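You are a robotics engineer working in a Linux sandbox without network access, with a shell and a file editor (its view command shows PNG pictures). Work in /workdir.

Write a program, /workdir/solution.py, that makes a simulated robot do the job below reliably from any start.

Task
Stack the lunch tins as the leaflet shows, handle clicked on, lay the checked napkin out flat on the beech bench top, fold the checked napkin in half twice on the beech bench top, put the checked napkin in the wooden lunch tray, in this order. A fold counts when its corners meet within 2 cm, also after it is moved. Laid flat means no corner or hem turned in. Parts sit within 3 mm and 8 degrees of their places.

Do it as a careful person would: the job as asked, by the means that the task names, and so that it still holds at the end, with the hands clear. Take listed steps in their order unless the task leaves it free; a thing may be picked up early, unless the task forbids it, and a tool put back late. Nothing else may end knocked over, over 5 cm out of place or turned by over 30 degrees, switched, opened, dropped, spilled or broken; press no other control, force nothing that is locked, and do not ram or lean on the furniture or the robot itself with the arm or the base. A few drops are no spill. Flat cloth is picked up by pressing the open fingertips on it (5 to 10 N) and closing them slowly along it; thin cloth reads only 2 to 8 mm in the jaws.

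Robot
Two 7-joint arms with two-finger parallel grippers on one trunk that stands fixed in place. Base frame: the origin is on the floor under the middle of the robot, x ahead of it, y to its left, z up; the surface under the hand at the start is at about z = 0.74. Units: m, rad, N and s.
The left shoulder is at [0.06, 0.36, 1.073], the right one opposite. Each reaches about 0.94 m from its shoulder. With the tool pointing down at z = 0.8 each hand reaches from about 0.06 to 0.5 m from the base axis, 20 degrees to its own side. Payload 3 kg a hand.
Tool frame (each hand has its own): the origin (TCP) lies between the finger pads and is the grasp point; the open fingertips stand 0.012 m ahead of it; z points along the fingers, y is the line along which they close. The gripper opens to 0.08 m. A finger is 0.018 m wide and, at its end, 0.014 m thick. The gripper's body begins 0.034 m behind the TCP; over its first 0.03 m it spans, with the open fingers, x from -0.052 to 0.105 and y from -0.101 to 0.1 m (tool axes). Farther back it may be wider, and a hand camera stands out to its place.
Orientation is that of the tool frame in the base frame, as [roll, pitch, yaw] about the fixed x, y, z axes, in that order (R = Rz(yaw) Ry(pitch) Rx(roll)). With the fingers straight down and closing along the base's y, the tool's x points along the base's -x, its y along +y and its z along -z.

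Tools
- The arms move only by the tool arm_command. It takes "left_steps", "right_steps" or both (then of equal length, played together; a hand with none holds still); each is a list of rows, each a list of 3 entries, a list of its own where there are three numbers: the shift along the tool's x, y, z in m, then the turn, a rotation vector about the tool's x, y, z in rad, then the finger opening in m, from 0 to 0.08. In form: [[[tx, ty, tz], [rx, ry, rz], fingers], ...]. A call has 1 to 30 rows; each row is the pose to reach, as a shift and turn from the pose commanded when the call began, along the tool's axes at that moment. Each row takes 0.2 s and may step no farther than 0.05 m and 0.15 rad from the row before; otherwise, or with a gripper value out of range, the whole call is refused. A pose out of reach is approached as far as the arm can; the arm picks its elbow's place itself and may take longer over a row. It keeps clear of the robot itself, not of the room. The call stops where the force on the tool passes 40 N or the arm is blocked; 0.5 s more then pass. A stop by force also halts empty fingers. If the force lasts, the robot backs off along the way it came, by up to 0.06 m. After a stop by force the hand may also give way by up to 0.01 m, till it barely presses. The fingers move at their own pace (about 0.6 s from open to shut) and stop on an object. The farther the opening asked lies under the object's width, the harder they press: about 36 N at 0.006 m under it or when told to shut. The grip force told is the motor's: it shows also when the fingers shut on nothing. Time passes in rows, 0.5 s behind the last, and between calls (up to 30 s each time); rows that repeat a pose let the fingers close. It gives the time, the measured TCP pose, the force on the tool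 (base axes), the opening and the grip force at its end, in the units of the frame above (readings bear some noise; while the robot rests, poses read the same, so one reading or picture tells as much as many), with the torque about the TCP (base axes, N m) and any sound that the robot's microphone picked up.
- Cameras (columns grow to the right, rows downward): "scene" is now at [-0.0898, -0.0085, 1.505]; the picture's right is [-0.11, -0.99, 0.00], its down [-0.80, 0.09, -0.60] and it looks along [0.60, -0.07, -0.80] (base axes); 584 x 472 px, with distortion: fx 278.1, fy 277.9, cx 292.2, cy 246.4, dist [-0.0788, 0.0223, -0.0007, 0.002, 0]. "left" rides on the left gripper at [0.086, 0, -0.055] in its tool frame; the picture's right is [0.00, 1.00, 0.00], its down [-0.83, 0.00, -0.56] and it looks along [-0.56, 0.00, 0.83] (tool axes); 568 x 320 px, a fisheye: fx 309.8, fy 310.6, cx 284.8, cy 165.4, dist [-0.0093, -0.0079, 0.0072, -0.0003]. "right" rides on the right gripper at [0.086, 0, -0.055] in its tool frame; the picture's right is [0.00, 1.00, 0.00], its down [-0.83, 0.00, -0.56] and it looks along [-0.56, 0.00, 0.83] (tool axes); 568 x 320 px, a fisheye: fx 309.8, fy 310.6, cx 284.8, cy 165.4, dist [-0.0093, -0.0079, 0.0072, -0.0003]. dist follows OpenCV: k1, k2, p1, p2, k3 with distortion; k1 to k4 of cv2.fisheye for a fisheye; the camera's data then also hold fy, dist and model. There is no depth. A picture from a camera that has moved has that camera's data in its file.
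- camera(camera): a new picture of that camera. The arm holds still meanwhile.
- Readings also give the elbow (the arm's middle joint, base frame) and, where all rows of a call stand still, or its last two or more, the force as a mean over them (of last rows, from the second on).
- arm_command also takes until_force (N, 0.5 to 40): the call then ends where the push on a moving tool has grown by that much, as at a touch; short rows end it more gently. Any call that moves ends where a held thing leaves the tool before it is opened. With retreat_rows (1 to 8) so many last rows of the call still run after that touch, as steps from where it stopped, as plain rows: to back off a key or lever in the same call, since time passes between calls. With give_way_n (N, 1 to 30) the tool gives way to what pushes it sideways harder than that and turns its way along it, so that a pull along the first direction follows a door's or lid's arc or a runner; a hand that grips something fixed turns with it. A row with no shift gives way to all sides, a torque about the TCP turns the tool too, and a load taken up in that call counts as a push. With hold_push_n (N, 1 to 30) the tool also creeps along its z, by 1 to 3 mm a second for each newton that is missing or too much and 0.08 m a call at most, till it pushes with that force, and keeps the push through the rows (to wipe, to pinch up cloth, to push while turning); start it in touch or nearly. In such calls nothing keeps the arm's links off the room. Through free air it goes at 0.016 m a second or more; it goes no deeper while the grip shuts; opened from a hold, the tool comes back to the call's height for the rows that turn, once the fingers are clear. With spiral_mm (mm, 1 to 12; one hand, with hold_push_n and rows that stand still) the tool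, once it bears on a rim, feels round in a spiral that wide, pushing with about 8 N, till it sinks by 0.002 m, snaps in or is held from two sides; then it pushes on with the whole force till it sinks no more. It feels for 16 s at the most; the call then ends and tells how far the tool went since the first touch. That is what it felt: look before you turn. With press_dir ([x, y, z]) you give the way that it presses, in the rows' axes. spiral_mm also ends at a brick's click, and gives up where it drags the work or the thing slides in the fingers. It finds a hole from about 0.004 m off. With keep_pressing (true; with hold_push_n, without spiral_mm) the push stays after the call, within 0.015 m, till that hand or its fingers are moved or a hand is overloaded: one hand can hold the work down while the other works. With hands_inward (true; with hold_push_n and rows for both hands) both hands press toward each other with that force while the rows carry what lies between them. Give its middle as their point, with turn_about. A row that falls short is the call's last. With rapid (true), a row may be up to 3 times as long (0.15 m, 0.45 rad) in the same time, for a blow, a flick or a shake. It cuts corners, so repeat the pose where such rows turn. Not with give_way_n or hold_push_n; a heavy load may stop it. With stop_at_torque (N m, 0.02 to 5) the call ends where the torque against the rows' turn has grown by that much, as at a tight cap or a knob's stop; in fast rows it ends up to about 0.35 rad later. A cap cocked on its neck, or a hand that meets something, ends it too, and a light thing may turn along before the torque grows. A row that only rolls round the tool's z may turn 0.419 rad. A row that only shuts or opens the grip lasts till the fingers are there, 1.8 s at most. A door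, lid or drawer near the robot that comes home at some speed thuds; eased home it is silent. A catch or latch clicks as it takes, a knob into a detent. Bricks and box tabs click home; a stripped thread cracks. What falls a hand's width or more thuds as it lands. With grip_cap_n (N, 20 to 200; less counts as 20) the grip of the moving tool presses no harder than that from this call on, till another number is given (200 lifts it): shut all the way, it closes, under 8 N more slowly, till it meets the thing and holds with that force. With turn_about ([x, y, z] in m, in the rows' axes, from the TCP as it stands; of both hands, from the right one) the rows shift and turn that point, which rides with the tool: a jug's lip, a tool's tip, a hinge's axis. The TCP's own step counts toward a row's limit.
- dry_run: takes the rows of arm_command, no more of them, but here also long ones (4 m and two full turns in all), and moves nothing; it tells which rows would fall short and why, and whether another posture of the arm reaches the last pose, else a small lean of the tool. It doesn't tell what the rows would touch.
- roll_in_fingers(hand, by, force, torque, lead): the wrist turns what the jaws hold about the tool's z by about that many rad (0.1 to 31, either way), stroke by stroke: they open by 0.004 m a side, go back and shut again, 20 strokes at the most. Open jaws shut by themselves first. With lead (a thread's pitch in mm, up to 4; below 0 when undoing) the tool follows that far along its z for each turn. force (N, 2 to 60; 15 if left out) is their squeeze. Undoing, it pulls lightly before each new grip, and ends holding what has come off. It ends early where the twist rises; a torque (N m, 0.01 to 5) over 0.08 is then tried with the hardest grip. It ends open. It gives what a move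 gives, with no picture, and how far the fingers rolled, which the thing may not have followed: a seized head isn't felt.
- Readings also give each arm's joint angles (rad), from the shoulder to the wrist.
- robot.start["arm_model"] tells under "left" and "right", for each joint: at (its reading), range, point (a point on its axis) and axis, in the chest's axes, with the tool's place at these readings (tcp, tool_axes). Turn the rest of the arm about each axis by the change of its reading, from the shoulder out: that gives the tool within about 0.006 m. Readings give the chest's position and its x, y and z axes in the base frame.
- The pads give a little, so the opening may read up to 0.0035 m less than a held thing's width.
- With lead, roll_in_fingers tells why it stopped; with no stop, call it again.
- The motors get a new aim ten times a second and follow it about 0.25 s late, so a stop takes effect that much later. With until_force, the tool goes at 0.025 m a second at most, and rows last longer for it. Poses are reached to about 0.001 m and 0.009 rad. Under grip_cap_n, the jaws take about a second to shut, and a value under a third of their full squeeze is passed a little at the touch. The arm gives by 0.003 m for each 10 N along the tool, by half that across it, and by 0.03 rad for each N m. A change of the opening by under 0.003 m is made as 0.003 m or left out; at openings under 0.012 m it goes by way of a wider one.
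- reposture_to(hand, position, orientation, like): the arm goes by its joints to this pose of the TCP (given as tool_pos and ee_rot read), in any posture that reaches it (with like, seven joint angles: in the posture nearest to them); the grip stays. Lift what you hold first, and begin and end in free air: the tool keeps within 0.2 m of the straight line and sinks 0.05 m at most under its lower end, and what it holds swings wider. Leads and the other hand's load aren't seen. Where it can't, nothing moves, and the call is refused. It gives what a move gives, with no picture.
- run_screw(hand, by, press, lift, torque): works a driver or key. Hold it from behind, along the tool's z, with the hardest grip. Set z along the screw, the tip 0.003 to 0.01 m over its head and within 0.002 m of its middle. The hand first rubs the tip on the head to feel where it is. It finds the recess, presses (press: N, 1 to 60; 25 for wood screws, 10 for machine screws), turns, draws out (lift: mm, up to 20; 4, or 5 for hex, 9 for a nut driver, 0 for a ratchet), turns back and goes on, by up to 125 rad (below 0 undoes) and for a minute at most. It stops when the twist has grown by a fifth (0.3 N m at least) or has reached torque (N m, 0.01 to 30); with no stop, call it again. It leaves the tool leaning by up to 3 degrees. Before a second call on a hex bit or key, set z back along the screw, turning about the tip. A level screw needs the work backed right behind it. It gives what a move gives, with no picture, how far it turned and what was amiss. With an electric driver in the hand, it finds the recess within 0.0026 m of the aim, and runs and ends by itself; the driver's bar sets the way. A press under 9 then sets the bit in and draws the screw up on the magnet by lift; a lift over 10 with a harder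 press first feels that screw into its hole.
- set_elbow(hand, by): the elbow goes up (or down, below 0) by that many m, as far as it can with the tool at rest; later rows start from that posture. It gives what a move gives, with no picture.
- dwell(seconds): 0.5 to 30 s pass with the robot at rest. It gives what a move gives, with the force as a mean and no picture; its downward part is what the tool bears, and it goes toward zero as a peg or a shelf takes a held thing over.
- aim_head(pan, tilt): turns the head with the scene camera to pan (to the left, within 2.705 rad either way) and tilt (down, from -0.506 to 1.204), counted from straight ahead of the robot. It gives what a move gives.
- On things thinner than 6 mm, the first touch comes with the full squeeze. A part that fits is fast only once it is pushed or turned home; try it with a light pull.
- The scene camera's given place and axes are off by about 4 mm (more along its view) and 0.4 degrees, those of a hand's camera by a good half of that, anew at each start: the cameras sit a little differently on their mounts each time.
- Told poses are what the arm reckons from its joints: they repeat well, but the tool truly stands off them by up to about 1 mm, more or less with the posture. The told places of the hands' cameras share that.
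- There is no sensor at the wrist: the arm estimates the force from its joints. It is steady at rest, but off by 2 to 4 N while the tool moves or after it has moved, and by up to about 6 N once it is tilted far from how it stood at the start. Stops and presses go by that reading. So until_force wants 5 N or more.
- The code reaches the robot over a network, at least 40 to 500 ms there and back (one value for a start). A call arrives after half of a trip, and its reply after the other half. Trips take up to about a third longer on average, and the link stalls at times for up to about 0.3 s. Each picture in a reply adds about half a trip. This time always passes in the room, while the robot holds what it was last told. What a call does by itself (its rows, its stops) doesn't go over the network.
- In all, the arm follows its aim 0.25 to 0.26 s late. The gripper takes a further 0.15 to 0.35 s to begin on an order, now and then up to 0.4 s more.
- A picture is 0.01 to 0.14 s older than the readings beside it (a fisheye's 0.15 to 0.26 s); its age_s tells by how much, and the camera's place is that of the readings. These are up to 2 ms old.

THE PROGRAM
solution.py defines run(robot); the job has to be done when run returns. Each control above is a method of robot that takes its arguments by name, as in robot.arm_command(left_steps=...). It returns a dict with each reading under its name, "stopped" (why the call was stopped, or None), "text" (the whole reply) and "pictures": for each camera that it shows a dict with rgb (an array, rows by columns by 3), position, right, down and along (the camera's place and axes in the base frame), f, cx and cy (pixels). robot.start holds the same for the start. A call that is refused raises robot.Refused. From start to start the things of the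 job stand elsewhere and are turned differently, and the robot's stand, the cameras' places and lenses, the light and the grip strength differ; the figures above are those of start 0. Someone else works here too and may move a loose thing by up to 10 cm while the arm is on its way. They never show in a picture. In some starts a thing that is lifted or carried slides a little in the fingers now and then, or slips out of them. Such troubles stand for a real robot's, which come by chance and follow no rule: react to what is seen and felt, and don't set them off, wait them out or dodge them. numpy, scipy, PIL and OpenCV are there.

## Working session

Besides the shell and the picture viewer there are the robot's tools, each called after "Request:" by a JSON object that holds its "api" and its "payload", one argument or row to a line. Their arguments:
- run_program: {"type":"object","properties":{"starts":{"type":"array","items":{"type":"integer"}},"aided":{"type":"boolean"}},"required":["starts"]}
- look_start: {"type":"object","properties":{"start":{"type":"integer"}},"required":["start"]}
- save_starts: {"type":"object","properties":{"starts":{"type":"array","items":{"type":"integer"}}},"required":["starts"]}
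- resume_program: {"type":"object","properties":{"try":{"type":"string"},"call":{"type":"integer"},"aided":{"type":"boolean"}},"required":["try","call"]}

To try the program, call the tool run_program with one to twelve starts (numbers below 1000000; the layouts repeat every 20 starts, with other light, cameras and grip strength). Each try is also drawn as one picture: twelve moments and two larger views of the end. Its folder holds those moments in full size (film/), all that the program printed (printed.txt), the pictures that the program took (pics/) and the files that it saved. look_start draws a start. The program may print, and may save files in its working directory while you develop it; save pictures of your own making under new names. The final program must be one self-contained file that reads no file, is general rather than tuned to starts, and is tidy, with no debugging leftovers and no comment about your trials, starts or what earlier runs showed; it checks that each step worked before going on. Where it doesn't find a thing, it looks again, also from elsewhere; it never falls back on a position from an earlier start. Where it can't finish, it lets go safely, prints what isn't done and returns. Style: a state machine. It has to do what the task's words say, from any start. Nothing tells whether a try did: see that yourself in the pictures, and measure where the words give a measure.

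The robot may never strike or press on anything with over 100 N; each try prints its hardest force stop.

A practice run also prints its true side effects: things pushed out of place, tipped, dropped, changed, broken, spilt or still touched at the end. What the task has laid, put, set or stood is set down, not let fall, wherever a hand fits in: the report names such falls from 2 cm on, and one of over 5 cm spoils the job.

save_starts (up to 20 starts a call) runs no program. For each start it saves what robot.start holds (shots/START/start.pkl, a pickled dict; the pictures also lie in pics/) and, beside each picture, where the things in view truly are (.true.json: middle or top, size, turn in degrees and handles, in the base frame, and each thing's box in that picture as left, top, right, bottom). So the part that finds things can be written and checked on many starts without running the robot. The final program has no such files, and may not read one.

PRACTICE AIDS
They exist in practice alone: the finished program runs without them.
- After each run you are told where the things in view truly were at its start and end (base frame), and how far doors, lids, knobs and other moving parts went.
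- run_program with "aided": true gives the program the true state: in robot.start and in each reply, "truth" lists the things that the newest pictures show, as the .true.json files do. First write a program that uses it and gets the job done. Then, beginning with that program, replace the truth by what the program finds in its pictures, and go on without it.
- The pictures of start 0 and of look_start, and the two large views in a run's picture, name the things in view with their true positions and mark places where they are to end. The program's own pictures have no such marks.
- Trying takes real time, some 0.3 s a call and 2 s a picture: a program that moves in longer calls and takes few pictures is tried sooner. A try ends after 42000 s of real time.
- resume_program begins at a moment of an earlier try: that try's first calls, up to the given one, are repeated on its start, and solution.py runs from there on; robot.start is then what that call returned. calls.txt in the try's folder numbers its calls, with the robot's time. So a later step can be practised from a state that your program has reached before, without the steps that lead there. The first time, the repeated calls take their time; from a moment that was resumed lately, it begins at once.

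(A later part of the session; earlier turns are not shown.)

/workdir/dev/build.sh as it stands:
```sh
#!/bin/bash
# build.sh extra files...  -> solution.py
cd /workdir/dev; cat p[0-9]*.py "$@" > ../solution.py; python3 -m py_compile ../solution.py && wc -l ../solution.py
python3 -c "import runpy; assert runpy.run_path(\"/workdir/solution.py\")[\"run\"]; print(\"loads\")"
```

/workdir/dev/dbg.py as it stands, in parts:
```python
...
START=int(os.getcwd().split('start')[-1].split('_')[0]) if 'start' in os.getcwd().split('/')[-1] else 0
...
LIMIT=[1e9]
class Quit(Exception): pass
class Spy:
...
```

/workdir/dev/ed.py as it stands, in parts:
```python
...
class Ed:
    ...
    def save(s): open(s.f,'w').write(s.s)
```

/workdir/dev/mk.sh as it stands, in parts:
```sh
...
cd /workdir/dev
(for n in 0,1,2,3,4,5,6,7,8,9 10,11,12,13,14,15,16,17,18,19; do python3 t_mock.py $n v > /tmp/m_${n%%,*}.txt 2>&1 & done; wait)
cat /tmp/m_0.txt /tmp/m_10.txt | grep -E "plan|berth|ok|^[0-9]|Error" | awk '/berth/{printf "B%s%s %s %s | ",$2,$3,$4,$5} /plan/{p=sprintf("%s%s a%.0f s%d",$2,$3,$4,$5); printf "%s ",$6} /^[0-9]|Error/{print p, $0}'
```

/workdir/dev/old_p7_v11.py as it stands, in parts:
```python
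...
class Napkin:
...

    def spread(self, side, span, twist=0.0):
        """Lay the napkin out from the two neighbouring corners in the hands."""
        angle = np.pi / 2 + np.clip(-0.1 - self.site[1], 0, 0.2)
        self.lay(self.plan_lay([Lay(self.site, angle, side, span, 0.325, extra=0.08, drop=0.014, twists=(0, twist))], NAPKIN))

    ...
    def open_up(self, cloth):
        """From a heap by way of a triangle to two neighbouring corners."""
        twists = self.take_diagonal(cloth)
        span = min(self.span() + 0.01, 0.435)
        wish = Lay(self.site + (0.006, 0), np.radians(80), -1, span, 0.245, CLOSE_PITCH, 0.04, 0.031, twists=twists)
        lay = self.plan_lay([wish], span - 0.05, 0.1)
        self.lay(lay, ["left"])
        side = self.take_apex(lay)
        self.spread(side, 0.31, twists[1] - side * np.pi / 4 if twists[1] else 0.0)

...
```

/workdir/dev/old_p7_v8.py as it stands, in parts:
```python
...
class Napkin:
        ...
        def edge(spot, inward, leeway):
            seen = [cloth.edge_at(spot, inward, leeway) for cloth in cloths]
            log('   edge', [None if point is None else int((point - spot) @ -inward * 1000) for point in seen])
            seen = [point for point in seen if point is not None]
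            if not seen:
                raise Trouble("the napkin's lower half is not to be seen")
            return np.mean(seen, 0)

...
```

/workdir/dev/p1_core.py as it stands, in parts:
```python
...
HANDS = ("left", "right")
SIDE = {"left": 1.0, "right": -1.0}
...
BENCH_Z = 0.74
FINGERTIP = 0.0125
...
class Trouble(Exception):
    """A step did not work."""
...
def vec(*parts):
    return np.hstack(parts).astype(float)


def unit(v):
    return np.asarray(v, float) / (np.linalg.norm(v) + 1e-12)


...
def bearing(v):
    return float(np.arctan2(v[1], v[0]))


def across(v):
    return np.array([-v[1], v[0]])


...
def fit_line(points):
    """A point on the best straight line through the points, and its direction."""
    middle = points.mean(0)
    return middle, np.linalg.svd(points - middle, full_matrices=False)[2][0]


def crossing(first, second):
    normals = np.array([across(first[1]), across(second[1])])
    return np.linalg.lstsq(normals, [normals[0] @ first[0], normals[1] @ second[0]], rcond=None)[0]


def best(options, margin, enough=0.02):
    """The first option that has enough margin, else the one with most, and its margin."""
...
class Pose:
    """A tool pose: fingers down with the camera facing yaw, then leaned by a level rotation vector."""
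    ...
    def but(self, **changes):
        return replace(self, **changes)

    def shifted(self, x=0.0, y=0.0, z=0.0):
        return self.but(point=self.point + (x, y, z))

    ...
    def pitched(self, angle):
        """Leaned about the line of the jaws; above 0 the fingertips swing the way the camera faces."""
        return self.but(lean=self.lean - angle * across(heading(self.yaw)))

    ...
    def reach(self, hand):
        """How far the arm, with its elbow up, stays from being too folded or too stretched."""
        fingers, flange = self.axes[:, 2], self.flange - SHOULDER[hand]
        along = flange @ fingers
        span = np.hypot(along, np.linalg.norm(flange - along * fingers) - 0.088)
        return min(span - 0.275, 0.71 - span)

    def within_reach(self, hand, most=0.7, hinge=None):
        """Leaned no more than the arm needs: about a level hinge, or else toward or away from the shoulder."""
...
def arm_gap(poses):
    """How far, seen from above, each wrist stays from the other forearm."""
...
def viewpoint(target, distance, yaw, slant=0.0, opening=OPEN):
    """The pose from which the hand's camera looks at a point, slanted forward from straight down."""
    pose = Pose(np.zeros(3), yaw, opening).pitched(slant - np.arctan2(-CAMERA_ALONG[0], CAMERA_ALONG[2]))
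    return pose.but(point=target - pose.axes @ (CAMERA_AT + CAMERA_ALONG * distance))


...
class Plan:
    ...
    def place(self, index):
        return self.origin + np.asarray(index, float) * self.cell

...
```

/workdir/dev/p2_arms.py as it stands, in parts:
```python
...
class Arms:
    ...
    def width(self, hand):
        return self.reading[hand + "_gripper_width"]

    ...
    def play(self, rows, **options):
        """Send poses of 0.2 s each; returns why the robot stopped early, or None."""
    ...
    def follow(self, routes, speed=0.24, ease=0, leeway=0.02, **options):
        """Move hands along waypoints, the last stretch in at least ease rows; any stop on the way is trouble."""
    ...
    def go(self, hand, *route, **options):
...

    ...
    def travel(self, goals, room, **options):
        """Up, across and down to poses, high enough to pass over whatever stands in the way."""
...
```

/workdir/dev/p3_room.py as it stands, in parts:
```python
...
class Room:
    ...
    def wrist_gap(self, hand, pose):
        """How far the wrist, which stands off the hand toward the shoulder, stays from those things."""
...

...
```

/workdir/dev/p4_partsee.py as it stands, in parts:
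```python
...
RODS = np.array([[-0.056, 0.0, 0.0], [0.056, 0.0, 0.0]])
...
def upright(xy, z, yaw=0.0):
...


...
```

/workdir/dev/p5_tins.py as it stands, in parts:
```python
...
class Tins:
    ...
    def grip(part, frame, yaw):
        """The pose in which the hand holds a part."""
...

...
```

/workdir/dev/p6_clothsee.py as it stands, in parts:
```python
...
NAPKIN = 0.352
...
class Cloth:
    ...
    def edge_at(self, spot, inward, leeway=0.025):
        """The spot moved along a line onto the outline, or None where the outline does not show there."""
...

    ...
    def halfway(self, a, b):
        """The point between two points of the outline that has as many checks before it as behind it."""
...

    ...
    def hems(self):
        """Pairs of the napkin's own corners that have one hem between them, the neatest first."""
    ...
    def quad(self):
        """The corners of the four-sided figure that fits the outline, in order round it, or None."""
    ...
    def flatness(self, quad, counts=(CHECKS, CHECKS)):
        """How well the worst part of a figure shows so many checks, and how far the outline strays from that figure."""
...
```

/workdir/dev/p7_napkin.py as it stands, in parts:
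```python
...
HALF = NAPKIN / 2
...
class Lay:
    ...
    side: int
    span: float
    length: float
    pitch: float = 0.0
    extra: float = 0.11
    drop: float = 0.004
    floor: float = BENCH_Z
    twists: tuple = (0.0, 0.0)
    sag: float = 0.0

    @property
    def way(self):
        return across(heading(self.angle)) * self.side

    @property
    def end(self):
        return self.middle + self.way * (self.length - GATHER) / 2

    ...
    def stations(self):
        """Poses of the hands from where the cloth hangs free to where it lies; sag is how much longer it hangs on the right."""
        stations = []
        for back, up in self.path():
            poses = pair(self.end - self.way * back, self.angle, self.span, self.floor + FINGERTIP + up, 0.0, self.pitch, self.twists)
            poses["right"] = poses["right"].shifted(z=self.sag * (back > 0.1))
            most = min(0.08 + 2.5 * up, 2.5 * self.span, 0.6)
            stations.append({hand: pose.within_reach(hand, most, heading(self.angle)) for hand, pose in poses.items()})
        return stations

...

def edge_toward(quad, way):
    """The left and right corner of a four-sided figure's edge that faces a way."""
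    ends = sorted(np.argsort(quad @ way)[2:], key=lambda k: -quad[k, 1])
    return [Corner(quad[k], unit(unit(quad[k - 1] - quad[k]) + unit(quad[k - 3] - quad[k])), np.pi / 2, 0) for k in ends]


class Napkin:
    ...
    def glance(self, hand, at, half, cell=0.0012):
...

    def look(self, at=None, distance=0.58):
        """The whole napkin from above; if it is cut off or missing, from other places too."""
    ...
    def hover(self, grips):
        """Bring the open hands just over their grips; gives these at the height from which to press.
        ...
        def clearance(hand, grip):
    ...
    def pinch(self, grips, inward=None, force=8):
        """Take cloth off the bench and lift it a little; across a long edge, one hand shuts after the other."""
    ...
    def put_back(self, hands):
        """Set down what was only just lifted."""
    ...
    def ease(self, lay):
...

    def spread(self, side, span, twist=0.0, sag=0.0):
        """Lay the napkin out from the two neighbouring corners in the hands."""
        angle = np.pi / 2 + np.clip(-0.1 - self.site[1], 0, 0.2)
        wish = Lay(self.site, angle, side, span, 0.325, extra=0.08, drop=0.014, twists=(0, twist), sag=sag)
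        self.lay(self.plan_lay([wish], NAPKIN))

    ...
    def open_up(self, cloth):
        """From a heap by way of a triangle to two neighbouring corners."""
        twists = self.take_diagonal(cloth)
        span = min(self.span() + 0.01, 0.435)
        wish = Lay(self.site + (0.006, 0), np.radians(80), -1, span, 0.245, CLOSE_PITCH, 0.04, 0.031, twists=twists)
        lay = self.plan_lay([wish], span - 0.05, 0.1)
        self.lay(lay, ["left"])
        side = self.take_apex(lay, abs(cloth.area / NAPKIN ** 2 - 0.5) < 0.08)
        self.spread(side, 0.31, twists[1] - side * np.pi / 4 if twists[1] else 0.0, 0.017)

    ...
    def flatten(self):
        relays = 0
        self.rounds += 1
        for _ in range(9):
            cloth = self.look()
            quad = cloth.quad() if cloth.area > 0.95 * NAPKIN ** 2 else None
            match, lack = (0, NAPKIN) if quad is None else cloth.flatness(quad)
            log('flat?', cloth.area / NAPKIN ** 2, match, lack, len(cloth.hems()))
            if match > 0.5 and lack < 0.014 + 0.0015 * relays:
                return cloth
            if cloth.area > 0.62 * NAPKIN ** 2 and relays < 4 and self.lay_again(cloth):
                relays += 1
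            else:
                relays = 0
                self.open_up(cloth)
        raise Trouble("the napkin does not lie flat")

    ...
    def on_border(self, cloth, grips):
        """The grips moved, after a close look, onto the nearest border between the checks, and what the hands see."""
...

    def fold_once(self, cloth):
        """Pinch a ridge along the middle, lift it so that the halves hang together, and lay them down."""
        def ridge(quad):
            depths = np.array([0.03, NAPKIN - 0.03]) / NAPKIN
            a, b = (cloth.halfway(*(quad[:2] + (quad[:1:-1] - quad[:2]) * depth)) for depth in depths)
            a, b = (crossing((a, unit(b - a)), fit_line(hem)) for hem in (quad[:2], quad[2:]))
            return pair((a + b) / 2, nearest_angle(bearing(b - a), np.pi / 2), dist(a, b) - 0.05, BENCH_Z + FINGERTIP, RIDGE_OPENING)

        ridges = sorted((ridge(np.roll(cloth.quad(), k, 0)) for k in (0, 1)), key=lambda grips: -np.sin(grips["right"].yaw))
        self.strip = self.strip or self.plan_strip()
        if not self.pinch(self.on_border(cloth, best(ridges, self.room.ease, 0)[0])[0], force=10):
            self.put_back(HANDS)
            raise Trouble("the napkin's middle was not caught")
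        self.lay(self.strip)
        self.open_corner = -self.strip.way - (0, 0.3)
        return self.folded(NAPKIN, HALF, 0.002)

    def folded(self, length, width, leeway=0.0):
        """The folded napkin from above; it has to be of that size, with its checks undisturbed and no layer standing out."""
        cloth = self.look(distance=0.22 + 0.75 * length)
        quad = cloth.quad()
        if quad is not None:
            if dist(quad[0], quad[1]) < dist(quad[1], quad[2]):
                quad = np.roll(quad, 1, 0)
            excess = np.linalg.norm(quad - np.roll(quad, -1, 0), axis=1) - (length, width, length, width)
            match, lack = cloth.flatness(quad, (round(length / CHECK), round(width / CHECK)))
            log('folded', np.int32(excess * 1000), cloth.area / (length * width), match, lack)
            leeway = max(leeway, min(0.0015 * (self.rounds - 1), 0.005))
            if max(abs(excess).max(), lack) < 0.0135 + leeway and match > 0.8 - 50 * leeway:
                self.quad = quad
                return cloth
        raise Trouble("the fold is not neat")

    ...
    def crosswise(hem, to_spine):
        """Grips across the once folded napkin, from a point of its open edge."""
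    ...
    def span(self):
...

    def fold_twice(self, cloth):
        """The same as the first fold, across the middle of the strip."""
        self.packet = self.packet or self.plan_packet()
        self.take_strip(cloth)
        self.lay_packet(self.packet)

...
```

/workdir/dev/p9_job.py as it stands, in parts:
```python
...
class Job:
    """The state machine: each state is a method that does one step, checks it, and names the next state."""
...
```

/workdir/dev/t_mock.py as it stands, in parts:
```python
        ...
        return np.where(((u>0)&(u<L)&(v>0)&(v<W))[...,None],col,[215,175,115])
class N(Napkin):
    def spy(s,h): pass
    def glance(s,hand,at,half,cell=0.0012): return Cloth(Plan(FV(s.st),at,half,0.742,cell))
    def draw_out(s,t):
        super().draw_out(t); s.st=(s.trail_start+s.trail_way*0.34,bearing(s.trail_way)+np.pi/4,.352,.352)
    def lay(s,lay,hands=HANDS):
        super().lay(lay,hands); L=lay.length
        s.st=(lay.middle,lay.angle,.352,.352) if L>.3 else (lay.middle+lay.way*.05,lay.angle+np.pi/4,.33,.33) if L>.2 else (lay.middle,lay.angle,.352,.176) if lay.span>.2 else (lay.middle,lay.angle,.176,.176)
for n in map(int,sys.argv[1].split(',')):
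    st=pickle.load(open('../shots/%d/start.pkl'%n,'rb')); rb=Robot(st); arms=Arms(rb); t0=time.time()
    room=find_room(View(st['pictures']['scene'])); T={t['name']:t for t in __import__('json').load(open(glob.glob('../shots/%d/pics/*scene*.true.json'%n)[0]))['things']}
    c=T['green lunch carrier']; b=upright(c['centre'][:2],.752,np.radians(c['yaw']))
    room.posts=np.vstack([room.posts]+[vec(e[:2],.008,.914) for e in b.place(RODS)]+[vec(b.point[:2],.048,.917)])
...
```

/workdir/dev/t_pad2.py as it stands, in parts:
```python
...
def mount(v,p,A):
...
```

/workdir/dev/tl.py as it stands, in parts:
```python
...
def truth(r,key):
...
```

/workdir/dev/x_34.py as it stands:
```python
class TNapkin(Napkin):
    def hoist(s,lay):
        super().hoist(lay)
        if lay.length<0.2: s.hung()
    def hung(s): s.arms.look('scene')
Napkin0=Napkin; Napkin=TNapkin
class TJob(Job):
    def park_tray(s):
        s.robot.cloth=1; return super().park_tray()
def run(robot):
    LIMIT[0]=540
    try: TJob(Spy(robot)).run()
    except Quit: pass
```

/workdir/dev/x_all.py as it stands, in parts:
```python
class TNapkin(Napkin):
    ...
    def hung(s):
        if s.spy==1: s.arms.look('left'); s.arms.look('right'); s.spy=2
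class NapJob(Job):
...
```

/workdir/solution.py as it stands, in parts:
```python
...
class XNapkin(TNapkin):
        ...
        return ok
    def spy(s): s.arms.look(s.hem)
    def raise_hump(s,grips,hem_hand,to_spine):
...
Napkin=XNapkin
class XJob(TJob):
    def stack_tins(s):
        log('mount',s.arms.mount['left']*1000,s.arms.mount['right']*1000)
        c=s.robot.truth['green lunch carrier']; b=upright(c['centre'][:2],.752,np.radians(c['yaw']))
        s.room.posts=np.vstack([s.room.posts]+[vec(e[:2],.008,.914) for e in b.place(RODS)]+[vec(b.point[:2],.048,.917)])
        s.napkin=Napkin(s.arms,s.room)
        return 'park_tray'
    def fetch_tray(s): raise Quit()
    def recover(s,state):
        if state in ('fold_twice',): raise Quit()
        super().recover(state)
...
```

```bash
cd /workdir/dev; cp p7_napkin.py old_p7_v12.py; cat ed.py | head -30; python3 - <<'E'
import re
s=open('p7_napkin.py').read()
def sub(a,b):
    global s
    assert s.count(a)==1,(a,s.count(a)); s=s.replace(a,b)
sub("    sag: float = 0.0\n","")
sub('''"""Poses of the hands from where the cloth hangs free to where it lies; sag is how much longer it hangs on the right."""''','''"""Poses of the hands from where the cloth hangs free to where it lies."""''')
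sub('''            poses["right"] = poses["right"].shifted(z=self.sag * (back > 0.1))\n''',"")
sub("def spread(self, side, span, twist=0.0, sag=0.0):","def spread(self, side, span, twist=0.0):")
sub(", twists=(0, twist), sag=sag)",", twists=(0, twist))")
sub("if twists[1] else 0.0, 0.017)","if twists[1] else 0.0)")
sub('''            match, lack = (0, NAPKIN) if quad is None else cloth.flatness(quad)
            log('flat?', cloth.area / NAPKIN ** 2, match, lack, len(cloth.hems()))
            if match > 0.5 and lack < 0.014 + 0.0015 * relays:
                return cloth
''','''            if quad is not None:
                match, lack = cloth.flatness(quad)
                log('flat?', cloth.area / NAPKIN ** 2, match, lack, NAPKIN - side_lengths(quad).min(), len(cloth.hems()))
                if match > 0.45 and max(lack - 0.005, NAPKIN - side_lengths(quad).min()) < 0.0135 + 0.0007 * relays:
                    return cloth
''')
sub("excess = np.linalg.norm(quad - np.roll(quad, -1, 0), axis=1) - (length, width, length, width)","excess = side_lengths(quad) - (length, width, length, width)")
sub('''def edge_toward(quad, way):''','''def side_lengths(quad):
    return np.linalg.norm(quad - np.roll(quad, -1, 0), axis=1)


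def edge_toward(quad, way):''')
open('p7_napkin.py','w').write(s)
E
cat > x_59.py <<'E'
class XNapkin(TNapkin):
    def lift_off(s,hands):
        ok=super().lift_off(hands)
        if len(hands)==2: log('  lifted',[round(s.arms.width(h)*1000,1) for h in hands])
        if len(hands)==2 and s.span()<0.2: s.spy()
        return ok
    def spy(s): s.arms.look(s.hem)
    def hem_depth(s,close,middle,to_spine):
        edges=[close.edge_at(middle+across(to_spine)*aside,to_spine) for aside in (-0.03,0,0.03)]
        log('  outline',[None if e is None else round((e-middle)@to_spine*1000) for e in edges])
        return np.mean([(e-middle)@to_spine for e in edges if e is not None] or [0.0])
    def take_strip(s,cloth):
        arms=s.arms
        spine,hem=sorted((s.quad[:2],s.quad[:1:-1]),key=lambda edge:-edge.mean(0)@s.strip.way)
        to_spine=across(unit(spine[1]-spine[0])); to_spine*=np.sign(to_spine@s.strip.way)
        middle=crossing((cloth.halfway(*(0.8*spine+0.2*hem)),to_spine),fit_line(hem))
        grips,close=s.on_border(cloth,s.crosswise(middle,to_spine))
        H,S=sorted(HANDS,key=lambda hand:grips[hand].point[:2]@to_spine); s.hem=H
        view={hand:arms.pose[hand] for hand in HANDS}
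        middle=grips[H].point[:2]-to_spine*0.018
        top=s.hem_depth(close[H],middle,to_spine)
        back=-s.hem_depth(close[S],grips[S].point[:2]+to_spine*0.015,-to_spine)
        WIPE=0.028; variant=START%2; log('  variant','V1 own finger' if variant else 'V2 pin',H,'width',round((0.176+back-top)*1000))
        if not variant:
            w=s.hover({H:grips[H].shifted(*to_spine*(top-0.006)).pitched(0.08),S:grips[S].shifted(*to_spine*(back+0.005)).pitched(0.08)})
            arms.follow({hand:[g.shifted(z=0.011),g] for hand,g in w.items()},ease=3)
            arms.play({H:[w[H]]*5+[w[H].shifted(*to_spine*WIPE*k/4) for k in (1,2,3,4,4)],S:[w[S]]*10},hold_push_n=7)
        else:
            arms.go(S,arms.pose[S].shifted(*to_spine*0.12,0.03),leeway=0.1)
            wide=0.075
            options=[Pose(vec(middle+to_spine*(top+0.008+wide/2),BENCH_Z+FINGERTIP),grips[H].yaw+t,wide).pitched(0.15) for t in (np.pi/2,-np.pi/2)]
            g,e=best(options,lambda p:s.room.ease({H:p,S:arms.pose[S]}),1); log('  ease',e)
            g=s.hover({H:g})[H]
            arms.follow({H:[g.shifted(z=0.011),g]},ease=3)
            ops=wide-WIPE*vec(0.25,0.5,0.75,1,1,1,1)
            arms.play({H:[g]*4+[g.but(opening=o).shifted(*to_spine*(wide-b)/2) for o,b in zip(ops,(wide,*ops))]},hold_push_n=7)
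        s.spy()
        hands=HANDS if not variant else [H]
        arms.follow({h:[arms.pose[h].shifted(z=z) for z in (0.015,0.05)] for h in hands})
        if variant: arms.go(H,view[H])
        arms.follow({h:[view[h]] for h in HANDS})
        low=s.hem_depth(s.glance(H,middle,0.09,0.0008),middle,to_spine)
        ok=s.pinch({hand:grip.shifted(*to_spine*(low-0.003)) for hand,grip in grips.items()})
        s.open_side=SIDE[H]
        if not ok or arms.width(H)>0.008:
            s.put_back(HANDS); raise Trouble("the napkin's middle was not caught")
    def folded(s,length,width,leeway=0.0):
        try: return super().folded(length,width,leeway)
        finally:
            if length<0.2:
                corner=s.last_seen+s.open_corner*HALF/2
                s.arms.travel({"right":viewpoint(vec(corner,BENCH_Z),0.2,bearing(-s.open_corner),0.5).within_reach("right")},s.room,leeway=0.2); s.corner()
    def corner(s): s.arms.look('right')
class XJob(TJob):
    def stack_tins(s):
        log('mount',s.arms.mount['left']*1000,s.arms.mount['right']*1000)
        c=s.robot.truth['green lunch carrier']; b=upright(c['centre'][:2],.752,np.radians(c['yaw']))
        s.room.posts=np.vstack([s.room.posts]+[vec(e[:2],.008,.914) for e in b.place(RODS)]+[vec(b.point[:2],.048,.917)])
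        s.napkin=XNapkin(s.arms,s.room)
        return 'park_tray'
    def fold_once(s):
        LIMIT[0]=s.arms.reading['t']+95
        return super().fold_once()
    def fetch_tray(s): raise Quit()
    def recover(s,state):
        if state in ('fold_once','fold_twice',): raise Quit()
        super().recover(state)
def run(robot):
    if not robot.start.get('truth'):
        global log, Napkin
        log=lambda *a:None; Napkin=Napkin0
        return Job(robot).run()
    LIMIT[0]=195
    try: XJob(Spy(robot)).run()
    except Quit: pass
E
./build.sh dbg.py x_34.py x_59.py
cat > t_mock59.py <<'E'
import re
s=open('t_mock.py').read()
x=open('x_59.py').read().split('class XJob')[0].replace('TNapkin','Napkin').replace("def spy(s): s.arms.look(s.hem)","").replace("s.arms.look('right')","pass")
s=s.replace("class N(Napkin):",x+"class N(XNapkin):").replace("def spy(s,h)","def spy(s)").replace("    st=pickle","    START=n; st=pickle")
exec(s)
E
python3 t_mock59.py 0,1,2,3,4,5,6,7,8,9,10,11 v 2>&1 | grep -E "ok|Error|ease|variant|^[0-9]|line" | paste -sd' ' | fold -w 220
```

```text
import re
class Ed:
    def __init__(s,f): s.f='/workdir/dev/'+f; s.s=open(s.f).read()
    def sub(s,a,b,n=1):
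        if s.s.count(a)!=n: print('!!! SUB FAILED',s.s.count(a),a[:80]); return s
        s.s=s.s.replace(a,b); return s
    def method(s,name,new):
        m=re.search(r'(    @(staticmethod|property)\n)?    def %s\(.*?(?=\n    (def |@|# ---)|\n\n(def |class |# ---|@)|\Z)'%name,s.s,re.S)
        if not m: print('!!! NO METHOD',name); return s
        s.s=s.s[:m.start()]+(new.strip('\n')+'\n' if new else '')+s.s[m.end()+(not new):]; return s
    def func(s,name,new):
        m=re.search(r'^def %s\(.*?(?=\n\n(def |class |# ---|@)|\Z)'%name,s.s,re.S|re.M)
        s.s=s.s[:m.start()]+new.strip('\n')+'\n'+s.s[m.end():]; return s
    def save(s): open(s.f,'w').write(s.s)
2200 ../solution.py
loads
  outline [-2, -2, -2]   outline [3, 3, 3]   variant V2 pin left width 175   outline [-2, -2, -2] 0 ok 69 213 cpu 4   outline [-2, -2, -2]   outline [3, 3, 3]   variant V1 own finger left width 175   ease -0.01   outline
 [-2, -2, -2] 1 ok 70 221 cpu 4   outline [-2, -2, -2]   outline [3, 3, 3]   variant V2 pin left width 175   outline [-2, -2, -2] 2 ok 69 213 cpu 13   outline [-2, -2, -2]   outline [3, 3, 3]   variant V1 own finger left
 width 175   ease -0.014   outline [-2, -2, -2] 3 ok 69 220 cpu 3   outline [-2, -2, -2]   outline [3, 3, 3]   variant V2 pin left width 176   outline [-2, -2, -2] 4 ok 70 215 cpu 5   outline [-2, -2, -2]   outline [3, 3
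, 3]   variant V1 own finger left width 176   ease -0.039   outline [-2, -2, -2] 5 ok 69 221 cpu 5   outline [0, 0, 0]   outline [1, 1, 1]   variant V2 pin left width 176   outline [0, 0, 0] 6 ok 70 213 cpu 3   outline [
-2, -2, -2]   outline [3, 3, 3]   variant V1 own finger left width 175   ease -0.015   outline [-2, -2, -2] 7 ok 70 220 cpu 4   outline [-2, -2, -2]   outline [3, 3, 3]   variant V2 pin left width 175   outline [-2, -2, 
-2] 8 ok 69 213 cpu 6   outline [-2, -2, -2]   outline [3, 3, 3]   variant V1 own finger left width 175   ease 0.007   outline [-2, -2, -2] 9 ok 69 219 cpu 5   outline [0, 0, 0]   outline [1, 1, 1]   variant V2 pin left 
width 176   outline [0, 0, 0] 10 ok 70 214 cpu 6   outline [-2, -2, -2]   outline [3, 3, 3]   variant V1 own finger left width 176   ease -0.038   outline [-2, -2, -2] 11 ok 70 191 cpu 9
```

```bash
cd /workdir/dev; python3 - <<'E'
from ed import Ed
Ed('x_59.py').sub("grips[H].yaw+t,wide).pitched(0.15) for t in (np.pi/2,-np.pi/2)]","grips[H].yaw+t,wide).pitched(a) for t in (np.pi/2,-np.pi/2) for a in (0.15,-0.15)]").sub("log('  ease',e)","log('  ease',e,g.point,g.yaw,g.reach(H),arm_gap({H:g,S:arms.pose[S]}),s.room.clearance(g),s.room.wrist_gap(H,g))").save()
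E
python3 t_mock59.py 1,3,5,7,9,11 v 2>&1 | grep -E "Error|ease|^[0-9]"
```

```text
  ease -0.01 [0.592, -0.071, 0.752] -0.698 0.13 0.146 0.181 0.14
1 ok 70 221 cpu 4
  ease -0.014 [0.592, -0.095, 0.752] -0.698 0.115 0.149 0.139 0.182
3 ok 69 220 cpu 3
  ease -0.039 [0.596, -0.139, 0.752] -0.828 0.083 0.141 0.157 0.147
5 ok 69 221 cpu 5
  ease -0.015 [0.592, -0.175, 0.752] -0.698 0.061 0.155 0.177 0.141
7 ok 70 220 cpu 4
  ease 0.007 [0.615, -0.167, 0.752] -0.698 0.051 0.153 0.182 0.115
9 ok 69 219 cpu 5
  ease -0.038 [0.596, -0.135, 0.752] -0.828 0.086 0.141 0.094 0.154
11 ok 70 191 cpu 9
```

```bash
cd /workdir/dev; python3 - <<'E'
from ed import Ed
Ed('x_59.py').sub("arms.pose[S].shifted(*to_spine*0.12,0.03),leeway=0.1)","arms.pose[S].shifted(*to_spine*0.09,0.04).but(lean=(0,0)).within_reach(S),leeway=0.1)").sub("lambda p:s.room.ease({H:p,S:arms.pose[S]}),1)","lambda p:min(s.room.ease({H:p}),arm_gap({H:p,S:arms.pose[S]})),0.03)").save()
E
python3 t_mock59.py 1,3,5,7,9,11 v 2>&1 | grep -E "Error|ease|^[0-9]"; ./build.sh dbg.py x_34.py x_59.py
```

```text
  ease 0.082 [0.592, -0.071, 0.752] -0.698 0.13 0.082 0.181 0.14
1 ok 70 221 cpu 3
  ease 0.084 [0.592, -0.095, 0.752] -0.698 0.115 0.084 0.139 0.182
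3 ok 69 220 cpu 4
  ease 0.077 [0.596, -0.139, 0.752] -0.828 0.083 0.077 0.157 0.147
5 ok 69 221 cpu 6
  ease 0.061 [0.592, -0.175, 0.752] -0.698 0.061 0.09 0.177 0.141
7 ok 70 220 cpu 5
  ease 0.051 [0.615, -0.167, 0.752] -0.698 0.051 0.088 0.182 0.115
9 ok 69 219 cpu 5
  ease 0.076 [0.596, -0.135, 0.752] -0.828 0.086 0.076 0.094 0.154
11 ok 70 191 cpu 8
2200 ../solution.py
loads
```

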